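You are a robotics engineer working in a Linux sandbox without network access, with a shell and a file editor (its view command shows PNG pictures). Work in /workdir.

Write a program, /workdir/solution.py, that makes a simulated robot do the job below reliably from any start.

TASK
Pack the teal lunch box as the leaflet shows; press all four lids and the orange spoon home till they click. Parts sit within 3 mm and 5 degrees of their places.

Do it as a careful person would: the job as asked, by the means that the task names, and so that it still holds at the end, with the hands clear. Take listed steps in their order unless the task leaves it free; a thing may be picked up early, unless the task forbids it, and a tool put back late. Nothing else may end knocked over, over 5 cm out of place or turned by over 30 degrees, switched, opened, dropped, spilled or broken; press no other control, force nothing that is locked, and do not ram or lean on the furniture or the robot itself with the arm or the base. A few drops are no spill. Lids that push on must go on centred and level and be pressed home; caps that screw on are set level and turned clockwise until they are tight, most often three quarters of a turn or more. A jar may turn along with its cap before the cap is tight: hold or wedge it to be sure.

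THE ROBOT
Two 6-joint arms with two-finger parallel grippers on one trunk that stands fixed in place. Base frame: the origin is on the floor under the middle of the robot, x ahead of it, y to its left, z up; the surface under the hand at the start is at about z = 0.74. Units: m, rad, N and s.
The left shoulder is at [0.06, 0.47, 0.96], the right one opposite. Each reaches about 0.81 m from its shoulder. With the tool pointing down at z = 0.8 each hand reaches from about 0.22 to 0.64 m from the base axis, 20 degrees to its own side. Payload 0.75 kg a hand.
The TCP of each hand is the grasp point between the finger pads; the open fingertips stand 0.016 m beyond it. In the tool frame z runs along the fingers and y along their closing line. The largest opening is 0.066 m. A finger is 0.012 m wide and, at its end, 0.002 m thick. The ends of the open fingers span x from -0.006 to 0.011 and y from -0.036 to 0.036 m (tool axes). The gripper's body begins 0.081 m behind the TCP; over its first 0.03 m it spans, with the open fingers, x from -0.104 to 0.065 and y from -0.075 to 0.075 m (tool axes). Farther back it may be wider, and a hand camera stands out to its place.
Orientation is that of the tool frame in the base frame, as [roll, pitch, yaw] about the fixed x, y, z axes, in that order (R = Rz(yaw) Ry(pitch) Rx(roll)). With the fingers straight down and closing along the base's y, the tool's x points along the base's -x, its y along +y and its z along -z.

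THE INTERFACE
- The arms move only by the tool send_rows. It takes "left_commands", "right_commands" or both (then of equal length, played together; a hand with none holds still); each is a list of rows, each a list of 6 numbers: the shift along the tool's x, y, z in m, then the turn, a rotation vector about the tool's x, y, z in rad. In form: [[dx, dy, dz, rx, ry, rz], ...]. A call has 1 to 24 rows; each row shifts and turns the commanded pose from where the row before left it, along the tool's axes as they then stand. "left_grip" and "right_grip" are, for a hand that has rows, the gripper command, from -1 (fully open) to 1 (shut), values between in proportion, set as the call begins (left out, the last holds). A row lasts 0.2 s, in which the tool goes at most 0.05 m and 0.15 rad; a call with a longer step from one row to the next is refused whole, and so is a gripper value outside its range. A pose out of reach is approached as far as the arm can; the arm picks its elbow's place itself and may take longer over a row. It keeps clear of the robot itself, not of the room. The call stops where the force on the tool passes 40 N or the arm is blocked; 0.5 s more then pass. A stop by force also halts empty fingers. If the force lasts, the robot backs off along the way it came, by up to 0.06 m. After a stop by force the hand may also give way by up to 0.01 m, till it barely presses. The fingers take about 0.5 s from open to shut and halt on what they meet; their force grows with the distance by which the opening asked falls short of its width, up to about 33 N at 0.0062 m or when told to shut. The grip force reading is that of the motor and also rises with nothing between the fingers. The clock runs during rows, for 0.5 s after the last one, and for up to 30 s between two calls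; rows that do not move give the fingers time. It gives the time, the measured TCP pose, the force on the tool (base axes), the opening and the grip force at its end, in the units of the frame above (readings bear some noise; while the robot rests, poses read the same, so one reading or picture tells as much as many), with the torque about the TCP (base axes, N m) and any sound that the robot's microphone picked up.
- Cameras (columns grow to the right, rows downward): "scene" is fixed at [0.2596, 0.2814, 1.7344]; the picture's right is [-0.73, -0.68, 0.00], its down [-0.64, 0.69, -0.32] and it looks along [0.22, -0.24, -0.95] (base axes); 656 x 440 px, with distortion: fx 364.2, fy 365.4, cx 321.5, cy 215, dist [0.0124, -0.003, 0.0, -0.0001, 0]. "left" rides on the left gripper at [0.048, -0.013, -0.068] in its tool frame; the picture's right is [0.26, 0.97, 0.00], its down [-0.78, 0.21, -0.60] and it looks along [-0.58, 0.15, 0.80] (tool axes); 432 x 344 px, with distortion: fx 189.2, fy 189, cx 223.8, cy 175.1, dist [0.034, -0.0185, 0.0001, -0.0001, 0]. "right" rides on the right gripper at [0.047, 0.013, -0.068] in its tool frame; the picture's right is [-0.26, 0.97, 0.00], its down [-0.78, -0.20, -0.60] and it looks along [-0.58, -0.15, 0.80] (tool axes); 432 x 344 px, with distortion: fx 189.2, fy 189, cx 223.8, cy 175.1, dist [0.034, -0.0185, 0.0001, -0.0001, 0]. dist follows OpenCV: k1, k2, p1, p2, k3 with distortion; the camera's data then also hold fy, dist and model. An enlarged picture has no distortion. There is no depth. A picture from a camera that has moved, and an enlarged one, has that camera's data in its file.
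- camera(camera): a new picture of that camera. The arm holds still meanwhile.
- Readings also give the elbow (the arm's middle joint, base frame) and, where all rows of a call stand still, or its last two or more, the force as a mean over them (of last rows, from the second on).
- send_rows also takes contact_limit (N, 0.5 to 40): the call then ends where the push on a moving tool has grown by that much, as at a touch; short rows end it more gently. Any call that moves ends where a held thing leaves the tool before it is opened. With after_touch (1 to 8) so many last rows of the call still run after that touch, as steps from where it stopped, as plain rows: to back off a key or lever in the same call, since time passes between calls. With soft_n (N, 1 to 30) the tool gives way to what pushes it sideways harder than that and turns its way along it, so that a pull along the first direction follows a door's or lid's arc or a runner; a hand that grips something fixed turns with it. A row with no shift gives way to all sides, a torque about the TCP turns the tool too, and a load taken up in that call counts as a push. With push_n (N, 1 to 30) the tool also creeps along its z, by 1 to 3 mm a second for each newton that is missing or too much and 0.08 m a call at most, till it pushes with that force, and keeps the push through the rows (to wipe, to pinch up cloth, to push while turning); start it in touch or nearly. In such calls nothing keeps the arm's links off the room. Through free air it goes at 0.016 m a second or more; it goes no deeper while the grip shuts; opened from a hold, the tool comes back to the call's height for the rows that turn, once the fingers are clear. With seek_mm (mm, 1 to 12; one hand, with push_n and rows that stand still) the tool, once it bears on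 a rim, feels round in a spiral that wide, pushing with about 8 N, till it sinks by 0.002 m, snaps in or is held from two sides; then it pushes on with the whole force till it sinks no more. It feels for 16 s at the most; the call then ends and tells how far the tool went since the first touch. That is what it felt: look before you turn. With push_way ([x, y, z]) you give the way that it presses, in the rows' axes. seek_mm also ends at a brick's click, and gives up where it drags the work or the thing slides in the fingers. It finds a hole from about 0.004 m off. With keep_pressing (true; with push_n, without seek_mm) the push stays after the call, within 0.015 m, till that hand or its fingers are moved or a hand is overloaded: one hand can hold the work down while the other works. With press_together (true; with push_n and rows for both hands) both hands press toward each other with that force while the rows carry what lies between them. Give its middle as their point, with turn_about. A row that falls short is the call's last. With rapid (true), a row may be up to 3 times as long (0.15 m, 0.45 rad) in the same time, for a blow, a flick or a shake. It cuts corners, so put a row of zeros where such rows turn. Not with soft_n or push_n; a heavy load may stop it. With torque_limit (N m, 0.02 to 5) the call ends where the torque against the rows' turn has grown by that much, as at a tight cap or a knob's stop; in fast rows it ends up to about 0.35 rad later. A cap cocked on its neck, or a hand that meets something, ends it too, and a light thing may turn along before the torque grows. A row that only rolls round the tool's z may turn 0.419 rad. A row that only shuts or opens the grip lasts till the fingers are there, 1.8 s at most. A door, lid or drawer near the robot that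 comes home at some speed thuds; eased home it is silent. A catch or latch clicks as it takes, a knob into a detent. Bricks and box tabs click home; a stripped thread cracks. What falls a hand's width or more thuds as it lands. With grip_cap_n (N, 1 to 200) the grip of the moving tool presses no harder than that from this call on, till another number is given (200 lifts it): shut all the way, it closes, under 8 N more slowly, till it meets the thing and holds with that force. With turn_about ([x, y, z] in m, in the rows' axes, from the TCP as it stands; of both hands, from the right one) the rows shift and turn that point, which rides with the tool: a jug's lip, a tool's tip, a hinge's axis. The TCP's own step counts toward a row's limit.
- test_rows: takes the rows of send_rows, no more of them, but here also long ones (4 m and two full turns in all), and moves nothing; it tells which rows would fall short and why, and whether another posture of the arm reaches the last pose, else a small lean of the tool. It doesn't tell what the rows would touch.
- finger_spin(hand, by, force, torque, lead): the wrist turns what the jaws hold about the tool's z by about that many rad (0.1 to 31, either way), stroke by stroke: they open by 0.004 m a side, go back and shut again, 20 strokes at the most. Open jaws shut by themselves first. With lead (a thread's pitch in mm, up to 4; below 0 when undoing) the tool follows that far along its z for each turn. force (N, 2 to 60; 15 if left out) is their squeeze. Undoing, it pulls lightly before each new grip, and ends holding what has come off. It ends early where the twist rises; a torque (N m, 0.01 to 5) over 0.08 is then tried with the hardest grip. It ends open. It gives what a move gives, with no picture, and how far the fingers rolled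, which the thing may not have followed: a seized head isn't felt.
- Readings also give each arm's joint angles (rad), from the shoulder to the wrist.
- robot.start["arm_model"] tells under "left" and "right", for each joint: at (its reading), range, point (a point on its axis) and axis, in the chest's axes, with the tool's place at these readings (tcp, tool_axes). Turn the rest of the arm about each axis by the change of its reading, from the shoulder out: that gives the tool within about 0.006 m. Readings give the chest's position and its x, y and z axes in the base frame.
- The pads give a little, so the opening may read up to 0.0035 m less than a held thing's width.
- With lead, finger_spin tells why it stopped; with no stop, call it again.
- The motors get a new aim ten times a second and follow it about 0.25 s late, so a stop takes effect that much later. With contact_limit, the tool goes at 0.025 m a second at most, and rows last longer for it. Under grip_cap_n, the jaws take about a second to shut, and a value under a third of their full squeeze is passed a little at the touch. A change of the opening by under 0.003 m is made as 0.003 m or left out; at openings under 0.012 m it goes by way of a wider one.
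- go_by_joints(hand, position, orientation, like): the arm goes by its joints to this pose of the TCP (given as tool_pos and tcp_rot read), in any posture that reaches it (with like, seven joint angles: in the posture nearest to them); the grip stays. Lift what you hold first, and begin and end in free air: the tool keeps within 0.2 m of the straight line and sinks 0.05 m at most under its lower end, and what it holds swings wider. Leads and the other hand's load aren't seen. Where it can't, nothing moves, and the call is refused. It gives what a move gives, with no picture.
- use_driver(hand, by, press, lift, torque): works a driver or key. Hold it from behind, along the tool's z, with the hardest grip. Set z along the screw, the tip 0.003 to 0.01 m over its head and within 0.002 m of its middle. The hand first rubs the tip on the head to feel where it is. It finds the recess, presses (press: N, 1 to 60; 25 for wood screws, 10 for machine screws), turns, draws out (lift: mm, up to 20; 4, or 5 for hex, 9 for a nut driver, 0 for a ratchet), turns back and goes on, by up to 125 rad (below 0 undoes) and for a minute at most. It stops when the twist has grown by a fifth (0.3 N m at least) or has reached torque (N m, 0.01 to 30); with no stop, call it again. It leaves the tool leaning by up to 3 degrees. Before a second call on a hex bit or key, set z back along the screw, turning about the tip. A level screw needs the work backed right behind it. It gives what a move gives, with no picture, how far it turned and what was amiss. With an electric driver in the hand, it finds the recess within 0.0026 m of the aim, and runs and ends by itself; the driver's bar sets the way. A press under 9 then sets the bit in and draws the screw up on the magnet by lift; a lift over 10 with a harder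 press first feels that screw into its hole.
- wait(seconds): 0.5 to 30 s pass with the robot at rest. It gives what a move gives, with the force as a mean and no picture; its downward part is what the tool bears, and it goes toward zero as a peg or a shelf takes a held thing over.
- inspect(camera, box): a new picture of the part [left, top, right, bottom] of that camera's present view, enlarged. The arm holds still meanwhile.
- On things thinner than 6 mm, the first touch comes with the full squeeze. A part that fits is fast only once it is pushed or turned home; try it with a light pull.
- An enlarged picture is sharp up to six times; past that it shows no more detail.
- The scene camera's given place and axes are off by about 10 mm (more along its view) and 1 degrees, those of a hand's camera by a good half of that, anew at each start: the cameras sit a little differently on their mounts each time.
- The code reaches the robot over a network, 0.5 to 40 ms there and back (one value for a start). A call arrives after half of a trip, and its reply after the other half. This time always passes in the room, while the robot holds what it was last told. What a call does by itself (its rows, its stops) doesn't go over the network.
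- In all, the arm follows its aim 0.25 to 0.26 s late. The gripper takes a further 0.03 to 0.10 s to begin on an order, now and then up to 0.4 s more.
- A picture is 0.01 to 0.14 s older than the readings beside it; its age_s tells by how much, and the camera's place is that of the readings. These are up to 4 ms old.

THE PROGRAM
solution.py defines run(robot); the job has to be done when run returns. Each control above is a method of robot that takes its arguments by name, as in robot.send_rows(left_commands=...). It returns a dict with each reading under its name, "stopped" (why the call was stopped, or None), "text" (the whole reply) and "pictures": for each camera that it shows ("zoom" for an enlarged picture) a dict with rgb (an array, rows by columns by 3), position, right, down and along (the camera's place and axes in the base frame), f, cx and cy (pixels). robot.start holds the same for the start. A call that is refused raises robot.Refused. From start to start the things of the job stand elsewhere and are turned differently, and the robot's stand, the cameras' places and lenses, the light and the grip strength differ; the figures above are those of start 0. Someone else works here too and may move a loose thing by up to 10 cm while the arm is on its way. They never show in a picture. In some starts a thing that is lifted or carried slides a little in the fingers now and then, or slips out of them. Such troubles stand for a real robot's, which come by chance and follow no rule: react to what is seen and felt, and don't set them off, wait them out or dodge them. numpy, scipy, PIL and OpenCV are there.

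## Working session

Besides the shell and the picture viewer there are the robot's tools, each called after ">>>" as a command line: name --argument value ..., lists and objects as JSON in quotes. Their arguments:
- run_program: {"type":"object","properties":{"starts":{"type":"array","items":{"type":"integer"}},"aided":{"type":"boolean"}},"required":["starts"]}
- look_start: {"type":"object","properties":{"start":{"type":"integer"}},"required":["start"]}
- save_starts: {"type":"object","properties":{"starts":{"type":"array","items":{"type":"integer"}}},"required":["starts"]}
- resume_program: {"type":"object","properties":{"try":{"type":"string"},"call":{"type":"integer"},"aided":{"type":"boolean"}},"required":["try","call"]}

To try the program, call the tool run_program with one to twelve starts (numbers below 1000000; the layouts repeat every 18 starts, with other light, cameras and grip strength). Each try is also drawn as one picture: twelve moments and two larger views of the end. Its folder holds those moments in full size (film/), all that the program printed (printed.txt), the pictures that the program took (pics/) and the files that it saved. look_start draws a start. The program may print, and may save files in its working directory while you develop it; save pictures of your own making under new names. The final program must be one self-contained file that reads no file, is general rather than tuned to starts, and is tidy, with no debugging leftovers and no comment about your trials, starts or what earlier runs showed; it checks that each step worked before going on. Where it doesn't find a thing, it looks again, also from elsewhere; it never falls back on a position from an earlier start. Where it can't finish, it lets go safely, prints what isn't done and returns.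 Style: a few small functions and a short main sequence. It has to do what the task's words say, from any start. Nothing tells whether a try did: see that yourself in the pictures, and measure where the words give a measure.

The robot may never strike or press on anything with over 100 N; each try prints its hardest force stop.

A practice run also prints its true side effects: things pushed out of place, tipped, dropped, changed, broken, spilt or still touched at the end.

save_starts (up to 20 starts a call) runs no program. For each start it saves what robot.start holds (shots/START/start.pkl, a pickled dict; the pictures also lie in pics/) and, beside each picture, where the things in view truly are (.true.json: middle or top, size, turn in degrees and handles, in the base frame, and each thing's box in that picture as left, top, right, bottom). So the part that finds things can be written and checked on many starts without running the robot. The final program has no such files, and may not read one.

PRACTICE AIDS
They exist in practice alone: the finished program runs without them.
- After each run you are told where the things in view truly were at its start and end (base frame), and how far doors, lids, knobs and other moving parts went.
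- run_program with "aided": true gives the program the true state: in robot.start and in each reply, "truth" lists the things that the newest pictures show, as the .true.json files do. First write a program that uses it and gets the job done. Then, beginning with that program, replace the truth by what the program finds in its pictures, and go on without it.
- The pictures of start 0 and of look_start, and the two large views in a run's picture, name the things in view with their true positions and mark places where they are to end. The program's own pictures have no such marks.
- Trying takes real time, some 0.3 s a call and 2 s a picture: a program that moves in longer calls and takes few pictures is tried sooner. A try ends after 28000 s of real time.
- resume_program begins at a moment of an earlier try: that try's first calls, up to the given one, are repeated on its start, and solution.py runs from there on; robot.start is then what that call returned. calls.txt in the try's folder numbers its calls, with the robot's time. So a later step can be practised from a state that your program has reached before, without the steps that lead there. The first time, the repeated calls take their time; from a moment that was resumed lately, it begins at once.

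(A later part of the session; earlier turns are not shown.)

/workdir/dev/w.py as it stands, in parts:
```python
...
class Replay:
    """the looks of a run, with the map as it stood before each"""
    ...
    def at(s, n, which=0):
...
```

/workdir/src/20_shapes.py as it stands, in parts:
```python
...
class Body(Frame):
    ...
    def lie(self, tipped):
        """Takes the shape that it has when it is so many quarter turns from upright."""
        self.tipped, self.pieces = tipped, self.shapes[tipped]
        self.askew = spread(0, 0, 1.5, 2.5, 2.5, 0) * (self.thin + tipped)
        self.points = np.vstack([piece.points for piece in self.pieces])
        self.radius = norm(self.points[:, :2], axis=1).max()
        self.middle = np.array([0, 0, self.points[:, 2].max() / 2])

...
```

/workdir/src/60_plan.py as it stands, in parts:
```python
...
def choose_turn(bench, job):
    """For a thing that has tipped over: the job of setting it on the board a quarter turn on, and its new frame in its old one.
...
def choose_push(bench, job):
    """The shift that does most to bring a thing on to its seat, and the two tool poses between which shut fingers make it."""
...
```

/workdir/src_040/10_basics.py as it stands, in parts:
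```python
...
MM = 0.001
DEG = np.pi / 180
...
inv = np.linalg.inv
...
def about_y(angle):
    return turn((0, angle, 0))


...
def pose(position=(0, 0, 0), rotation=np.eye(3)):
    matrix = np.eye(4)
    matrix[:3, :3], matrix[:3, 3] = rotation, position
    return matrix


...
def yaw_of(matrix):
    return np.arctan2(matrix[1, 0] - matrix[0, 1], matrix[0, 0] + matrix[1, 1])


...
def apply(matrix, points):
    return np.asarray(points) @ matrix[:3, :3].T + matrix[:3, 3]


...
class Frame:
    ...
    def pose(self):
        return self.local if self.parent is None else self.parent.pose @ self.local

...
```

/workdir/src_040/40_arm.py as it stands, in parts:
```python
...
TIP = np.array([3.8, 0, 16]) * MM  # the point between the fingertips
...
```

>>> run_program --starts '[148,149,150,151,152,153,154,155,156,157,158,159]' --aided true

```text
start 148: the program ran to its end; ended at 205 s after 127 calls; force stops 0; side effects: none; picture: runs/041_start148/film.png
truly, at the start (base frame, m): teal lunch box middle [0.501, 0.148, 0.769], turned -34.0 degrees; long divider middle [0.498, -0.137, 0.767], turned -89.0 degrees; short divider middle [0.553, -0.076, 0.767], turned -89.0 degrees; short divider middle [0.556, -0.196, 0.767], turned -89.0 degrees; green guacamole pot middle [0.587, 0.34, 0.764], turned -4.0 degrees; red salsa pot middle [0.588, 0.488, 0.764], turned 21.0 degrees; yellow queso pot middle [0.57, 0.41, 0.764], turned 0.0 degrees; foil burrito middle [0.4, 0.455, 0.762], turned -90.0 degrees; foil burrito middle [0.325, 0.455, 0.762], turned -90.0 degrees; blue ice pack middle [0.315, 0.342, 0.766], turned 0.0 degrees; mandarin middle [0.402, 0.342, 0.762], turned 0.0 degrees; green pot lid middle [0.486, 0.41, 0.749],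 turned 0.0 degrees; red pot lid middle [0.486, 0.334, 0.749], turned 0.0 degrees; yellow pot lid middle [0.486, 0.486, 0.749], turned 0.0 degrees; lunch box lid middle [0.335, -0.141, 0.757], turned -89.0 degrees; orange spoon middle [0.454, -0.139, 0.749], turned -89.0 degrees
truly, at the end (base frame, m): teal lunch box middle [0.305, 0.131, 0.769], turned -84.0 degrees; long divider middle [0.316, 0.133, 0.767], turned -84.0 degrees; short divider middle [0.553, -0.076, 0.767], turned -89.0 degrees; short divider middle [0.556, -0.196, 0.767], turned -89.0 degrees; green guacamole pot middle [0.587, 0.34, 0.764], turned -4.0 degrees; red salsa pot middle [0.588, 0.488, 0.764], turned 21.0 degrees; yellow queso pot middle [0.57, 0.41, 0.764], turned 0.0 degrees; foil burrito middle [0.4, 0.455, 0.762], turned -90.0 degrees; foil burrito middle [0.325, 0.455, 0.762], turned -90.0 degrees; blue ice pack middle [0.315, 0.342, 0.766], turned 0.0 degrees; mandarin middle [0.402, 0.342, 0.762], turned 0.0 degrees; green pot lid middle [0.486, 0.41, 0.749], turned 0.0 degrees; red pot lid middle [0.486, 0.334, 0.749], turned 0.0 degrees; yellow pot lid middle [0.486, 0.486, 0.749], turned 0.0 degrees; lunch box lid middle [0.335, -0.141, 0.757], turned -89.0 degrees; orange spoon middle [0.454, -0.139, 0.749], turned -89.0 degrees

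start 149: the program ran to its end; ended at 174 s after 105 calls; force stops 0; side effects: none; picture: runs/041_start149/film.png
truly, at the start (base frame, m): teal lunch box middle [0.522, 0.01, 0.769], turned -91.0 degrees; long divider middle [0.56, -0.289, 0.767], turned -86.0 degrees; short divider middle [0.613, -0.225, 0.767], turned -86.0 degrees; short divider middle [0.62, -0.345, 0.767], turned -86.0 degrees; green guacamole pot middle [0.62, 0.184, 0.764], turned 0.0 degrees; red salsa pot middle [0.62, 0.336, 0.764], turned 0.0 degrees; yellow queso pot middle [0.62, 0.26, 0.764], turned 0.0 degrees; foil burrito middle [0.45, 0.305, 0.762], turned -90.0 degrees; foil burrito middle [0.388, 0.301, 0.762], turned -74.0 degrees; blue ice pack middle [0.384, 0.194, 0.766], turned 118.0 degrees; mandarin middle [0.452, 0.192, 0.762], turned 0.0 degrees; green pot lid middle [0.536, 0.26, 0.749], turned 0.0 degrees; red pot lid middle [0.536, 0.184, 0.749], turned 0.0 degrees; yellow pot lid middle [0.536, 0.336, 0.749], turned 0.0 degrees; lunch box lid middle [0.397, -0.299, 0.757], turned -86.0 degrees; orange spoon middle [0.516, -0.292, 0.749], turned -86.0 degrees
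truly, at the end (base frame, m): teal lunch box middle [0.374, 0.01, 0.769], turned -92.0 degrees; long divider middle [0.384, 0.009, 0.767], turned -92.0 degrees; short divider middle [0.613, -0.225, 0.767], turned -86.0 degrees; short divider middle [0.62, -0.345, 0.767], turned -86.0 degrees; green guacamole pot middle [0.62, 0.184, 0.764], turned 0.0 degrees; red salsa pot middle [0.62, 0.336, 0.764], turned 0.0 degrees; yellow queso pot middle [0.62, 0.26, 0.764], turned 0.0 degrees; foil burrito middle [0.45, 0.305, 0.762], turned -90.0 degrees; foil burrito middle [0.388, 0.301, 0.762], turned -74.0 degrees; blue ice pack middle [0.384, 0.194, 0.766], turned 118.0 degrees; mandarin middle [0.452, 0.192, 0.762], turned 0.0 degrees; green pot lid middle [0.536, 0.26, 0.749], turned 0.0 degrees; red pot lid middle [0.536, 0.184, 0.749], turned 0.0 degrees; yellow pot lid middle [0.536, 0.336, 0.749], turned 0.0 degrees; lunch box lid middle [0.397, -0.299, 0.757], turned -86.0 degrees; orange spoon middle [0.516, -0.292, 0.749], turned -86.0 degrees

start 150: the program ran to its end; ended at 169 s after 105 calls; force stops 0; side effects: none; picture: runs/041_start150/film.png
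truly, at the start (base frame, m): teal lunch box middle [0.475, -0.005, 0.769], turned -90.0 degrees; long divider middle [0.52, -0.29, 0.767], turned -94.0 degrees; short divider middle [0.581, -0.234, 0.767], turned -94.0 degrees; short divider middle [0.573, -0.354, 0.767], turned -94.0 degrees; green guacamole pot middle [0.587, 0.172, 0.764], turned -136.0 degrees; red salsa pot middle [0.57, 0.336, 0.764], turned 0.0 degrees; yellow queso pot middle [0.57, 0.26, 0.764], turned 0.0 degrees; foil burrito middle [0.4, 0.305, 0.762], turned -90.0 degrees; foil burrito middle [0.302, 0.302, 0.762], turned -114.0 degrees; blue ice pack middle [0.315, 0.192, 0.766], turned 0.0 degrees; mandarin middle [0.402, 0.192, 0.762], turned 0.0 degrees; green pot lid middle [0.486, 0.26, 0.749], turned 0.0 degrees; red pot lid middle [0.486, 0.184, 0.749], turned 0.0 degrees; yellow pot lid middle [0.486, 0.336, 0.749], turned 0.0 degrees; lunch box lid middle [0.358, -0.278, 0.757], turned -94.0 degrees; orange spoon middle [0.476, -0.287, 0.749], turned -94.0 degrees
truly, at the end (base frame, m): teal lunch box middle [0.352, 0.004, 0.769], turned -92.0 degrees; long divider middle [0.363, 0.004, 0.767], turned -92.0 degrees; short divider middle [0.581, -0.234, 0.767], turned -94.0 degrees; short divider middle [0.573, -0.354, 0.767], turned -94.0 degrees; green guacamole pot middle [0.587, 0.172, 0.764], turned -136.0 degrees; red salsa pot middle [0.57, 0.336, 0.764], turned 0.0 degrees; yellow queso pot middle [0.57, 0.26, 0.764], turned 0.0 degrees; foil burrito middle [0.4, 0.305, 0.762], turned -90.0 degrees; foil burrito middle [0.302, 0.302, 0.762], turned -114.0 degrees; blue ice pack middle [0.315, 0.192, 0.766], turned 0.0 degrees; mandarin middle [0.402, 0.192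, 0.762], turned 0.0 degrees; green pot lid middle [0.486, 0.26, 0.749], turned 0.0 degrees; red pot lid middle [0.486, 0.184, 0.749], turned 0.0 degrees; yellow pot lid middle [0.486, 0.336, 0.749], turned 0.0 degrees; lunch box lid middle [0.358, -0.278, 0.757], turned -94.0 degrees; orange spoon middle [0.476, -0.287, 0.749], turned -94.0 degrees

start 151: the program ran to its end; ended at 171 s after 102 calls; force stops 0; side effects: none; picture: runs/041_start151/film.png
truly, at the start (base frame, m): teal lunch box middle [0.47, -0.015, 0.769], turned 19.0 degrees; long divider middle [0.524, -0.283, 0.767], turned -87.0 degrees; short divider middle [0.578, -0.221, 0.767], turned -87.0 degrees; short divider middle [0.583, -0.341, 0.767], turned -87.0 degrees; green guacamole pot middle [0.573, 0.176, 0.764], turned 5.0 degrees; red salsa pot middle [0.561, 0.328, 0.764], turned 5.0 degrees; yellow queso pot middle [0.567, 0.252, 0.764], turned 5.0 degrees; foil burrito middle [0.394, 0.283, 0.762], turned -85.0 degrees; foil burrito middle [0.319, 0.277, 0.762], turned -85.0 degrees; blue ice pack middle [0.308, 0.171, 0.766], turned -32.0 degrees; mandarin middle [0.405, 0.171, 0.762], turned 5.0 degrees; green pot lid middle [0.484, 0.245, 0.749], turned 5.0 degrees; red pot lid middle [0.49, 0.169, 0.749], turned 5.0 degrees; yellow pot lid middle [0.478, 0.321, 0.749], turned 5.0 degrees; lunch box lid middle [0.361, -0.291, 0.757], turned -87.0 degrees; orange spoon middle [0.48, -0.286, 0.749], turned -87.0 degrees
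truly, at the end (base frame, m): teal lunch box middle [0.339, -0.012, 0.769], turned 95.0 degrees; long divider middle [0.328, -0.013, 0.767], turned 95.0 degrees; short divider middle [0.578, -0.221, 0.767], turned -87.0 degrees; short divider middle [0.583, -0.341, 0.767], turned -87.0 degrees; green guacamole pot middle [0.572, 0.177, 0.764], turned 4.0 degrees; red salsa pot middle [0.561, 0.329, 0.764], turned 4.0 degrees; yellow queso pot middle [0.567, 0.253, 0.764], turned 4.0 degrees; foil burrito middle [0.394, 0.286, 0.762], turned -86.0 degrees; foil burrito middle [0.319, 0.28, 0.762], turned -86.0 degrees; blue ice pack middle [0.306, 0.174, 0.766], turned -32.0 degrees; mandarin middle [0.404, 0.173, 0.762], turned 4.0 degrees; green pot lid middle [0.483, 0.247, 0.749], turned 4.0 degrees; red pot lid middle [0.489, 0.171, 0.749], turned 4.0 degrees; yellow pot lid middle [0.478, 0.323, 0.749], turned 4.0 degrees; lunch box lid middle [0.361, -0.291, 0.757], turned -87.0 degrees; orange spoon middle [0.48, -0.286, 0.749], turned -87.0 degrees

start 152: the program ran to its end; ended at 177 s after 108 calls; force stops 0; side effects: none; picture: runs/041_start152/film.png
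truly, at the start (base frame, m): teal lunch box middle [0.531, 0.094, 0.769], turned -101.0 degrees; long divider middle [0.551, -0.193, 0.767], turned -92.0 degrees; short divider middle [0.61, -0.135, 0.767], turned -92.0 degrees; short divider middle [0.606, -0.255, 0.767], turned -92.0 degrees; green guacamole pot middle [0.629, 0.271, 0.764], turned -72.0 degrees; red salsa pot middle [0.611, 0.432, 0.764], turned 0.0 degrees; yellow queso pot middle [0.611, 0.356, 0.764], turned 0.0 degrees; foil burrito middle [0.439, 0.416, 0.762], turned 98.0 degrees; foil burrito middle [0.352, 0.363, 0.762], turned -135.0 degrees; blue ice pack middle [0.357, 0.287, 0.766], turned 0.0 degrees; mandarin middle [0.444, 0.288, 0.762], turned 0.0 degrees; green pot lid middle [0.527, 0.356, 0.749], turned 0.0 degrees; red pot lid middle [0.528, 0.28, 0.749], turned 0.0 degrees; yellow pot lid middle [0.527, 0.432, 0.749], turned 0.0 degrees; lunch box lid middle [0.388, -0.187, 0.757], turned -92.0 degrees; orange spoon middle [0.507, -0.191, 0.749], turned -92.0 degrees
truly, at the end (base frame, m): teal lunch box middle [0.378, 0.079, 0.769], turned -85.0 degrees; long divider middle [0.388, 0.079, 0.767], turned -85.0 degrees; short divider middle [0.61, -0.135, 0.767], turned -92.0 degrees; short divider middle [0.605, -0.255, 0.767], turned -92.0 degrees; green guacamole pot middle [0.629, 0.271, 0.764], turned -72.0 degrees; red salsa pot middle [0.611, 0.432, 0.764], turned 0.0 degrees; yellow queso pot middle [0.611, 0.356, 0.764], turned 0.0 degrees; foil burrito middle [0.439, 0.416, 0.762], turned 98.0 degrees; foil burrito middle [0.352, 0.363, 0.762], turned -135.0 degrees; blue ice pack middle [0.357, 0.287, 0.766], turned 0.0 degrees; mandarin middle [0.444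, 0.288, 0.762], turned 0.0 degrees; green pot lid middle [0.527, 0.356, 0.749], turned 0.0 degrees; red pot lid middle [0.528, 0.28, 0.749], turned 0.0 degrees; yellow pot lid middle [0.527, 0.432, 0.749], turned 0.0 degrees; lunch box lid middle [0.388, -0.187, 0.757], turned -92.0 degrees; orange spoon middle [0.507, -0.191, 0.749], turned -92.0 degrees

start 153: the program ran to its end; ended at 252 s after 144 calls; force stops 0; side effects: none; picture: runs/041_start153/film.png
truly, at the start (base frame, m): teal lunch box middle [0.483, 0.003, 0.769], turned -92.0 degrees; long divider middle [0.52, -0.293, 0.767], turned -92.0 degrees; short divider middle [0.579, -0.235, 0.767], turned -92.0 degrees; short divider middle [0.575, -0.355, 0.767], turned -92.0 degrees; green guacamole pot middle [0.576, 0.175, 0.764], turned -1.0 degrees; red salsa pot middle [0.579, 0.327, 0.764], turned -1.0 degrees; yellow queso pot middle [0.578, 0.251, 0.764], turned -1.0 degrees; foil burrito middle [0.409, 0.3, 0.762], turned -91.0 degrees; foil burrito middle [0.316, 0.274, 0.762], turned -126.0 degrees; blue ice pack middle [0.322, 0.188, 0.766], turned -1.0 degrees; mandarin middle [0.409, 0.187, 0.762], turned -1.0 degrees; green pot lid middle [0.494, 0.253, 0.749], turned -1.0 degrees; red pot lid middle [0.492, 0.177, 0.749], turned -1.0 degrees; yellow pot lid middle [0.495, 0.329, 0.749], turned -1.0 degrees; lunch box lid middle [0.357, -0.288, 0.757], turned -92.0 degrees; orange spoon middle [0.476, -0.292, 0.749], turned -92.0 degrees
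truly, at the end (base frame, m): teal lunch box middle [0.331, 0.007, 0.769], turned -94.0 degrees; long divider middle [0.341, 0.006, 0.767], turned -94.0 degrees; short divider middle [0.579, -0.235, 0.767], turned -92.0 degrees; short divider middle [0.575, -0.355, 0.767], turned -92.0 degrees; green guacamole pot middle [0.576, 0.175, 0.764], turned -1.0 degrees; red salsa pot middle [0.579, 0.327, 0.764], turned -1.0 degrees; yellow queso pot middle [0.578, 0.251, 0.764], turned -1.0 degrees; foil burrito middle [0.409, 0.3, 0.762], turned -91.0 degrees; foil burrito middle [0.316, 0.274, 0.762], turned -126.0 degrees; blue ice pack middle [0.322, 0.188, 0.766], turned -1.0 degrees; mandarin middle [0.409, 0.187, 0.762], turned -1.0 degrees; green pot lid middle [0.494, 0.253, 0.749], turned -1.0 degrees; red pot lid middle [0.492, 0.177, 0.749], turned -1.0 degrees; yellow pot lid middle [0.495, 0.329, 0.749], turned -1.0 degrees; lunch box lid middle [0.357, -0.287, 0.757], turned -92.0 degrees; orange spoon middle [0.476, -0.292, 0.749], turned -92.0 degrees

start 154: the program ran to its end; ended at 167 s after 107 calls; force stops 0; side effects: none; picture: runs/041_start154/film.png
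truly, at the start (base frame, m): teal lunch box middle [0.506, -0.013, 0.769], turned 177.0 degrees; long divider middle [0.507, -0.282, 0.767], turned -94.0 degrees; short divider middle [0.568, -0.225, 0.767], turned -94.0 degrees; short divider middle [0.561, -0.345, 0.767], turned -94.0 degrees; green guacamole pot middle [0.57, 0.176, 0.764], turned 5.0 degrees; red salsa pot middle [0.558, 0.327, 0.764], turned 5.0 degrees; yellow queso pot middle [0.564, 0.251, 0.764], turned 5.0 degrees; foil burrito middle [0.391, 0.283, 0.762], turned -85.0 degrees; foil burrito middle [0.316, 0.277, 0.762], turned -85.0 degrees; blue ice pack middle [0.303, 0.174, 0.766], turned -43.0 degrees; mandarin middle [0.402, 0.17, 0.762], turned 5.0 degrees; green pot lid middle [0.48, 0.245, 0.749], turned 5.0 degrees; red pot lid middle [0.486, 0.169, 0.749], turned 5.0 degrees; yellow pot lid middle [0.474, 0.32, 0.749], turned 5.0 degrees; lunch box lid middle [0.345, -0.272, 0.757], turned -94.0 degrees; orange spoon middle [0.463, -0.279, 0.749], turned -94.0 degrees
truly, at the end (base frame, m): teal lunch box middle [0.374, -0.016, 0.769], turned -178.0 degrees; long divider middle [0.375, -0.026, 0.767], turned -178.0 degrees; short divider middle [0.568, -0.225, 0.767], turned -94.0 degrees; short divider middle [0.561, -0.345, 0.767], turned -94.0 degrees; green guacamole pot middle [0.57, 0.176, 0.764], turned 5.0 degrees; red salsa pot middle [0.558, 0.327, 0.764], turned 5.0 degrees; yellow queso pot middle [0.564, 0.251, 0.764], turned 5.0 degrees; foil burrito middle [0.391, 0.283, 0.762], turned -85.0 degrees; foil burrito middle [0.316, 0.277, 0.762], turned -85.0 degrees; blue ice pack middle [0.303, 0.174, 0.766], turned -43.0 degrees; mandarin middle [0.402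, 0.17, 0.762], turned 5.0 degrees; green pot lid middle [0.48, 0.245, 0.749], turned 5.0 degrees; red pot lid middle [0.486, 0.169, 0.749], turned 5.0 degrees; yellow pot lid middle [0.474, 0.32, 0.749], turned 5.0 degrees; lunch box lid middle [0.345, -0.272, 0.757], turned -94.0 degrees; orange spoon middle [0.463, -0.279, 0.749], turned -94.0 degrees

start 155: the program ran to its end; ended at 174 s after 104 calls; force stops 0; side effects: none; picture: runs/041_start155/film.png
truly, at the start (base frame, m): teal lunch box middle [0.475, 0.015, 0.769], turned -3.0 degrees; long divider middle [0.504, -0.286, 0.767], turned -92.0 degrees; short divider middle [0.563, -0.228, 0.767], turned -92.0 degrees; short divider middle [0.559, -0.347, 0.767], turned -92.0 degrees; green guacamole pot middle [0.57, 0.184, 0.764], turned 0.0 degrees; red salsa pot middle [0.569, 0.345, 0.764], turned 122.0 degrees; yellow queso pot middle [0.57, 0.26, 0.764], turned 0.0 degrees; foil burrito middle [0.4, 0.305, 0.762], turned -90.0 degrees; foil burrito middle [0.325, 0.305, 0.762], turned -90.0 degrees; blue ice pack middle [0.315, 0.192, 0.766], turned 0.0 degrees; mandarin middle [0.402, 0.192, 0.762], turned 0.0 degrees; green pot lid middle [0.486, 0.26, 0.749], turned 0.0 degrees; red pot lid middle [0.486, 0.184, 0.749], turned 0.0 degrees; yellow pot lid middle [0.486, 0.336, 0.749], turned 0.0 degrees; lunch box lid middle [0.341, -0.28, 0.757], turned -92.0 degrees; orange spoon middle [0.46, -0.284, 0.749], turned -92.0 degrees
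truly, at the end (base frame, m): teal lunch box middle [0.335, 0.0, 0.769], turned -85.0 degrees; long divider middle [0.346, 0.001, 0.767], turned -85.0 degrees; short divider middle [0.563, -0.227, 0.767], turned -92.0 degrees; short divider middle [0.559, -0.347, 0.767], turned -92.0 degrees; green guacamole pot middle [0.57, 0.184, 0.764], turned 0.0 degrees; red salsa pot middle [0.569, 0.345, 0.764], turned 122.0 degrees; yellow queso pot middle [0.57, 0.26, 0.764], turned 0.0 degrees; foil burrito middle [0.4, 0.305, 0.762], turned -90.0 degrees; foil burrito middle [0.325, 0.305, 0.762], turned -90.0 degrees; blue ice pack middle [0.315, 0.192, 0.766], turned 0.0 degrees; mandarin middle [0.402, 0.192, 0.762], turned 0.0 degrees; green pot lid middle [0.486, 0.26, 0.749], turned 0.0 degrees; red pot lid middle [0.486, 0.184, 0.749], turned 0.0 degrees; yellow pot lid middle [0.486, 0.336, 0.749], turned 0.0 degrees; lunch box lid middle [0.341, -0.28, 0.757], turned -92.0 degrees; orange spoon middle [0.46, -0.284, 0.749], turned -92.0 degrees

start 156: the program ran to its end; ended at 197 s after 112 calls; force stops 0; side effects: none; picture: runs/041_start156/film.png
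truly, at the start (base frame, m): teal lunch box middle [0.475, 0.045, 0.769], turned -90.0 degrees; long divider middle [0.502, -0.233, 0.767], turned -87.0 degrees; short divider middle [0.555, -0.17, 0.767], turned -87.0 degrees; short divider middle [0.562, -0.29, 0.767], turned -87.0 degrees; green guacamole pot middle [0.576, 0.226, 0.764], turned 0.0 degrees; red salsa pot middle [0.577, 0.378, 0.764], turned 0.0 degrees; yellow queso pot middle [0.576, 0.302, 0.764], turned 0.0 degrees; foil burrito middle [0.425, 0.341, 0.762], turned -83.0 degrees; foil burrito middle [0.312, 0.321, 0.762], turned 120.0 degrees; blue ice pack middle [0.321, 0.236, 0.766], turned 0.0 degrees; mandarin middle [0.408, 0.235, 0.762], turned 0.0 degrees; green pot lid middle [0.492, 0.303, 0.749], turned 0.0 degrees; red pot lid middle [0.492, 0.227, 0.749], turned 0.0 degrees; yellow pot lid middle [0.493, 0.379, 0.749], turned 0.0 degrees; lunch box lid middle [0.339, -0.243, 0.757], turned -87.0 degrees; orange spoon middle [0.458, -0.236, 0.749], turned -87.0 degrees
truly, at the end (base frame, m): teal lunch box middle [0.319, 0.015, 0.769], turned -89.0 degrees; long divider middle [0.33, 0.015, 0.767], turned -89.0 degrees; short divider middle [0.555, -0.17, 0.767], turned -87.0 degrees; short divider middle [0.562, -0.29, 0.767], turned -87.0 degrees; green guacamole pot middle [0.576, 0.226, 0.764], turned 0.0 degrees; red salsa pot middle [0.577, 0.378, 0.764], turned 0.0 degrees; yellow queso pot middle [0.576, 0.302, 0.764], turned 0.0 degrees; foil burrito middle [0.425, 0.341, 0.762], turned -83.0 degrees; foil burrito middle [0.312, 0.321, 0.762], turned 120.0 degrees; blue ice pack middle [0.321, 0.236, 0.766], turned 0.0 degrees; mandarin middle [0.408, 0.235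, 0.762], turned 0.0 degrees; green pot lid middle [0.492, 0.303, 0.749], turned 0.0 degrees; red pot lid middle [0.492, 0.227, 0.749], turned 0.0 degrees; yellow pot lid middle [0.493, 0.379, 0.749], turned 0.0 degrees; lunch box lid middle [0.339, -0.243, 0.757], turned -87.0 degrees; orange spoon middle [0.458, -0.236, 0.749], turned -87.0 degrees

start 157: the program ran to its end; ended at 192 s after 114 calls; force stops 0; side effects: none; picture: runs/041_start157/film.png
truly, at the start (base frame, m): teal lunch box middle [0.534, 0.087, 0.769], turned -87.0 degrees; long divider middle [0.562, -0.19, 0.767], turned -86.0 degrees; short divider middle [0.615, -0.126, 0.767], turned -86.0 degrees; short divider middle [0.623, -0.246, 0.767], turned -86.0 degrees; green guacamole pot middle [0.636, 0.271, 0.764], turned -2.0 degrees; red salsa pot middle [0.642, 0.422, 0.764], turned -2.0 degrees; yellow queso pot middle [0.639, 0.346, 0.764], turned -2.0 degrees; foil burrito middle [0.471, 0.399, 0.762], turned -92.0 degrees; foil burrito middle [0.396, 0.402, 0.762], turned -92.0 degrees; blue ice pack middle [0.388, 0.309, 0.766], turned -154.0 degrees; mandarin middle [0.469, 0.286, 0.762], turned -2.0 degrees; green pot lid middle [0.555, 0.35, 0.749], turned -2.0 degrees; red pot lid middle [0.552, 0.274, 0.749], turned -2.0 degrees; yellow pot lid middle [0.559, 0.426, 0.749], turned -2.0 degrees; lunch box lid middle [0.4, -0.2, 0.757], turned -86.0 degrees; orange spoon middle [0.518, -0.193, 0.749], turned -86.0 degrees
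truly, at the end (base frame, m): teal lunch box middle [0.393, 0.059, 0.769], turned -86.0 degrees; long divider middle [0.403, 0.06, 0.767], turned -86.0 degrees; short divider middle [0.616, -0.126, 0.767], turned -86.0 degrees; short divider middle [0.624, -0.245, 0.767], turned -86.0 degrees; green guacamole pot middle [0.636, 0.271, 0.764], turned -2.0 degrees; red salsa pot middle [0.642, 0.422, 0.764], turned -2.0 degrees; yellow queso pot middle [0.639, 0.346, 0.764], turned -2.0 degrees; foil burrito middle [0.471, 0.399, 0.762], turned -92.0 degrees; foil burrito middle [0.396, 0.402, 0.762], turned -92.0 degrees; blue ice pack middle [0.388, 0.309, 0.766], turned -154.0 degrees; mandarin middle [0.469, 0.286, 0.762], turned -2.0 degrees; green pot lid middle [0.555, 0.35, 0.749], turned -2.0 degrees; red pot lid middle [0.552, 0.274, 0.749], turned -2.0 degrees; yellow pot lid middle [0.559, 0.426, 0.749], turned -2.0 degrees; lunch box lid middle [0.401, -0.201, 0.757], turned -86.0 degrees; orange spoon middle [0.519, -0.193, 0.749], turned -86.0 degrees

start 158: the program ran to its end; ended at 180 s after 106 calls; force stops 0; side effects: none; picture: runs/041_start158/film.png
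truly, at the start (base frame, m): teal lunch box middle [0.486, -0.003, 0.769], turned 170.0 degrees; long divider middle [0.519, -0.284, 0.767], turned -89.0 degrees; short divider middle [0.574, -0.223, 0.767], turned -89.0 degrees; short divider middle [0.577, -0.343, 0.767], turned -89.0 degrees; green guacamole pot middle [0.565, 0.173, 0.764], turned 3.0 degrees; red salsa pot middle [0.581, 0.336, 0.764], turned 0.0 degrees; yellow queso pot middle [0.581, 0.26, 0.764], turned 0.0 degrees; foil burrito middle [0.411, 0.305, 0.762], turned -90.0 degrees; foil burrito middle [0.336, 0.305, 0.762], turned -90.0 degrees; blue ice pack middle [0.326, 0.192, 0.766], turned 0.0 degrees; mandarin middle [0.413, 0.192, 0.762], turned 0.0 degrees; green pot lid middle [0.497, 0.26, 0.749], turned 0.0 degrees; red pot lid middle [0.497, 0.184, 0.749], turned 0.0 degrees; yellow pot lid middle [0.497, 0.336, 0.749], turned 0.0 degrees; lunch box lid middle [0.356, -0.288, 0.757], turned -89.0 degrees; orange spoon middle [0.475, -0.285, 0.749], turned -89.0 degrees
truly, at the end (base frame, m): teal lunch box middle [0.367, -0.016, 0.769], turned 174.0 degrees; long divider middle [0.365, -0.027, 0.767], turned 174.0 degrees; short divider middle [0.574, -0.223, 0.767], turned -89.0 degrees; short divider middle [0.577, -0.343, 0.767], turned -89.0 degrees; green guacamole pot middle [0.565, 0.173, 0.764], turned 3.0 degrees; red salsa pot middle [0.581, 0.336, 0.764], turned 0.0 degrees; yellow queso pot middle [0.581, 0.26, 0.764], turned 0.0 degrees; foil burrito middle [0.411, 0.305, 0.762], turned -90.0 degrees; foil burrito middle [0.336, 0.305, 0.762], turned -90.0 degrees; blue ice pack middle [0.326, 0.192, 0.766], turned 0.0 degrees; mandarin middle [0.413,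 0.192, 0.762], turned 0.0 degrees; green pot lid middle [0.497, 0.26, 0.749], turned 0.0 degrees; red pot lid middle [0.497, 0.184, 0.749], turned 0.0 degrees; yellow pot lid middle [0.497, 0.336, 0.749], turned 0.0 degrees; lunch box lid middle [0.356, -0.288, 0.757], turned -89.0 degrees; orange spoon middle [0.475, -0.285, 0.749], turned -89.0 degrees

start 159: the program ran to its end; ended at 184 s after 109 calls; force stops 0; side effects: none; picture: runs/041_start159/film.png
truly, at the start (base frame, m): teal lunch box middle [0.492, -0.014, 0.769], turned 169.0 degrees; long divider middle [0.511, -0.294, 0.767], turned -96.0 degrees; short divider middle [0.574, -0.241, 0.767], turned -96.0 degrees; short divider middle [0.561, -0.36, 0.767], turned -96.0 degrees; green guacamole pot middle [0.562, 0.171, 0.764], turned 2.0 degrees; red salsa pot middle [0.57, 0.329, 0.764], turned 169.0 degrees; yellow queso pot middle [0.56, 0.247, 0.764], turned 2.0 degrees; foil burrito middle [0.381, 0.265, 0.762], turned 146.0 degrees; foil burrito middle [0.279, 0.266, 0.762], turned 85.0 degrees; blue ice pack middle [0.307, 0.17, 0.766], turned 2.0 degrees; mandarin middle [0.394, 0.173, 0.762], turned 2.0 degrees; green pot lid middle [0.476, 0.244, 0.749], turned 2.0 degrees; red pot lid middle [0.479, 0.168, 0.749], turned 2.0 degrees; yellow pot lid middle [0.473, 0.32, 0.749], turned 2.0 degrees; lunch box lid middle [0.349, -0.276, 0.757], turned -96.0 degrees; orange spoon middle [0.467, -0.29, 0.749], turned -96.0 degrees
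truly, at the end (base frame, m): teal lunch box middle [0.384, 0.009, 0.769], turned 173.0 degrees; long divider middle [0.382, -0.001, 0.767], turned 173.0 degrees; short divider middle [0.574, -0.241, 0.767], turned -96.0 degrees; short divider middle [0.561, -0.36, 0.767], turned -96.0 degrees; green guacamole pot middle [0.562, 0.171, 0.764], turned 2.0 degrees; red salsa pot middle [0.57, 0.329, 0.764], turned 169.0 degrees; yellow queso pot middle [0.56, 0.247, 0.764], turned 2.0 degrees; foil burrito middle [0.381, 0.265, 0.762], turned 146.0 degrees; foil burrito middle [0.279, 0.266, 0.762], turned 85.0 degrees; blue ice pack middle [0.307, 0.17, 0.766], turned 2.0 degrees; mandarin middle [0.394, 0.173, 0.762], turned 2.0 degrees; green pot lid middle [0.476, 0.244, 0.749], turned 2.0 degrees; red pot lid middle [0.479, 0.168, 0.749], turned 2.0 degrees; yellow pot lid middle [0.473, 0.32, 0.749], turned 2.0 degrees; lunch box lid middle [0.349, -0.276, 0.757], turned -96.0 degrees; orange spoon middle [0.467, -0.29, 0.749], turned -96.0 degrees
```

```bash
cd /workdir; tail -22 runs/041_start150/log.txt | cut -c1-200; ./tr 041 300
```

```text
[101 164 220]   grip r 13.0 -> 14.0 0.0
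[104 169 224]   grip r 65.9 -> 65.5 0.0
[106 169 226]   look l [ 0.02  0.06  0.15 -0.   -0.04 -0.03] r [-0.44 -0.08 -0.04 -0.21 -0.06  0.37] tealunbox:0.75/233 lunboxlid:0.83/67 londiv:0.94/104 redsalpot:0.74/15 grepotlid:0.81/17 redpotlid:
[106 169 226] Traceback (most recent call last):
  File "solution.py", line 2152, in run
    try: main(TAP)
         ~~~~^^^^^
  File "solution.py", line 2188, in main
    try: pack(bench, job, todo[number + 1:])
         ~~~~^^^^^^^^^^^^^^^^^^^^^^^^^^^^^^^
  File "solution.py", line 1908, in pack
    attempt(bench, job, rest, anew=isinstance(mishap, BadHold) or number % 4 == 3)
    ~~~~~~~^^^^^^^^^^^^^^^^^^^^^^^^^^^^^^^^^^^^^^^^^^^^^^^^^^^^^^^^^^^^^^^^^^^^^^^
  File "solution.py", line 1892, in attempt
    check_seat(bench, job)
    ~~~~~~~~~~^^^^^^^^^^^^
  File "solution.py", line 2125, in cs2
    finally: say('END', job.thing.name, np.array(job.misfit()) / U[[0, 0, 3]], 'done' * job.done, versus(b, job.thing, b.box))
                                                                               ~~~~~~~^~~~~~~~~~
TypeError: can't multiply sequence by non-int of type 'numpy.bool'

[106 169 226] cpu 26.038587073
== 041_start148 [128 205 287] [128 205 287] Traceback (most recent call last):|; 
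== 041_start149 [106 174 240] [106 174 240] Traceback (most recent call last):|; 
== 041_start150 [106 169 226] [106 169 226] Traceback (most recent call last):|; 
== 041_start151 [103 171 242] [103 171 242] Traceback (most recent call last):|; 
== 041_start152 [109 177 244] [109 177 244] Traceback (most recent call last):|; 
== 041_start153 [145 252 313] 54 long divider|the fingers did not close on the teal lunch box as they should; [145 252 313] Traceback (most recent call last):|; 
== 041_start154 [108 167 235] [108 167 235] Traceback (most recent call last):|; 
== 041_start155 [105 174 245] [105 174 245] Traceback (most recent call last):|; 
== 041_start156 [113 197 274] [113 197 274] Traceback (most recent call last):|; 
== 041_start157 [115 192 266] [115 192 266] Traceback (most recent call last):|; 
== 041_start158 [107 180 244] [107 180 244] Traceback (most recent call last):|; 
== 041_start159 [110 184 240] [110 184 240] Traceback (most recent call last):|; 
```

```bash
cd /workdir; sed -i "s/'done' \* job.done/'done' * bool(job.done)/" dev/rec.py; ./mk dev/e_mishap.py; ./lg 041_start153 38 62 | cut -c1-220; ./p <<'EOF'
from w import *
# dry check of the recorder's show functions for the new steps
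R = Replay('039_start139'); e = [x for x in R.S if x[1] == 'blue ice pack'][0]
b, jobs, P, f, l = R.at(e[0], -1)
job = jobs[10]; job.thing.local = job.seat @ at(2, -4, 0, 2)
r = choose_push(b, job)
def eul(m): return f'{apply(m, TIP) / MM} {Rotation.from_matrix(m[:3, :3] @ about_y(np.pi)).as_euler("yxz") / DEG}'
print((r[0][:3, 3] @ b.box.pose[:3, :3] / MM, eul(inv(b.box.pose) @ r[1]), apply(inv(b.box.pose) @ r[2], TIP) / MM))
job = jobs[11]; job.thing.lie(2); r = choose_turn(b, job)
print((job.thing.tipped, (r[0].seat @ r[1])[:2, 3] / MM, round(yaw_of(r[0].place @ r[1]) / DEG)))
EOF
```

```text
39 look r [1.9 6.2 -0.6 -0.6 -0.3 -0.2] tealunbox:.43/47
42 look r [1.3 1.7 4 -0.9 -0.3 0.1] tealunbox:.52/48
49 lower True [-0.4 -0.1 -0.1 0.4 -0.1 -0.4]
50 grip r 0 -> 0 24.7
54 TROUBLE long divider: the fingers did not close on the teal lunch box as they should
56 take_stock
59 find_again teal lunch box
60 look s [0.2 0.1 -6 0 0 0]
60 look s [-0.1 -0.1 -0.3 0 0 0] tealunbox:.79/100
60 seek -> True cpu 3.2
61 look s [0 0.1 2.1 0 0 0] tealunbox:.96/158
62 look s [0 0 -0.6 0 0 0] tealunbox:.93/95
(array([-0.14,  4.08,  0.  ]), '[-50.51 -34.49  29.41] [-0.  0.  2.]', array([-50.68, -29.66,  29.41]))
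(2, array([40., 60.]), -62)
```

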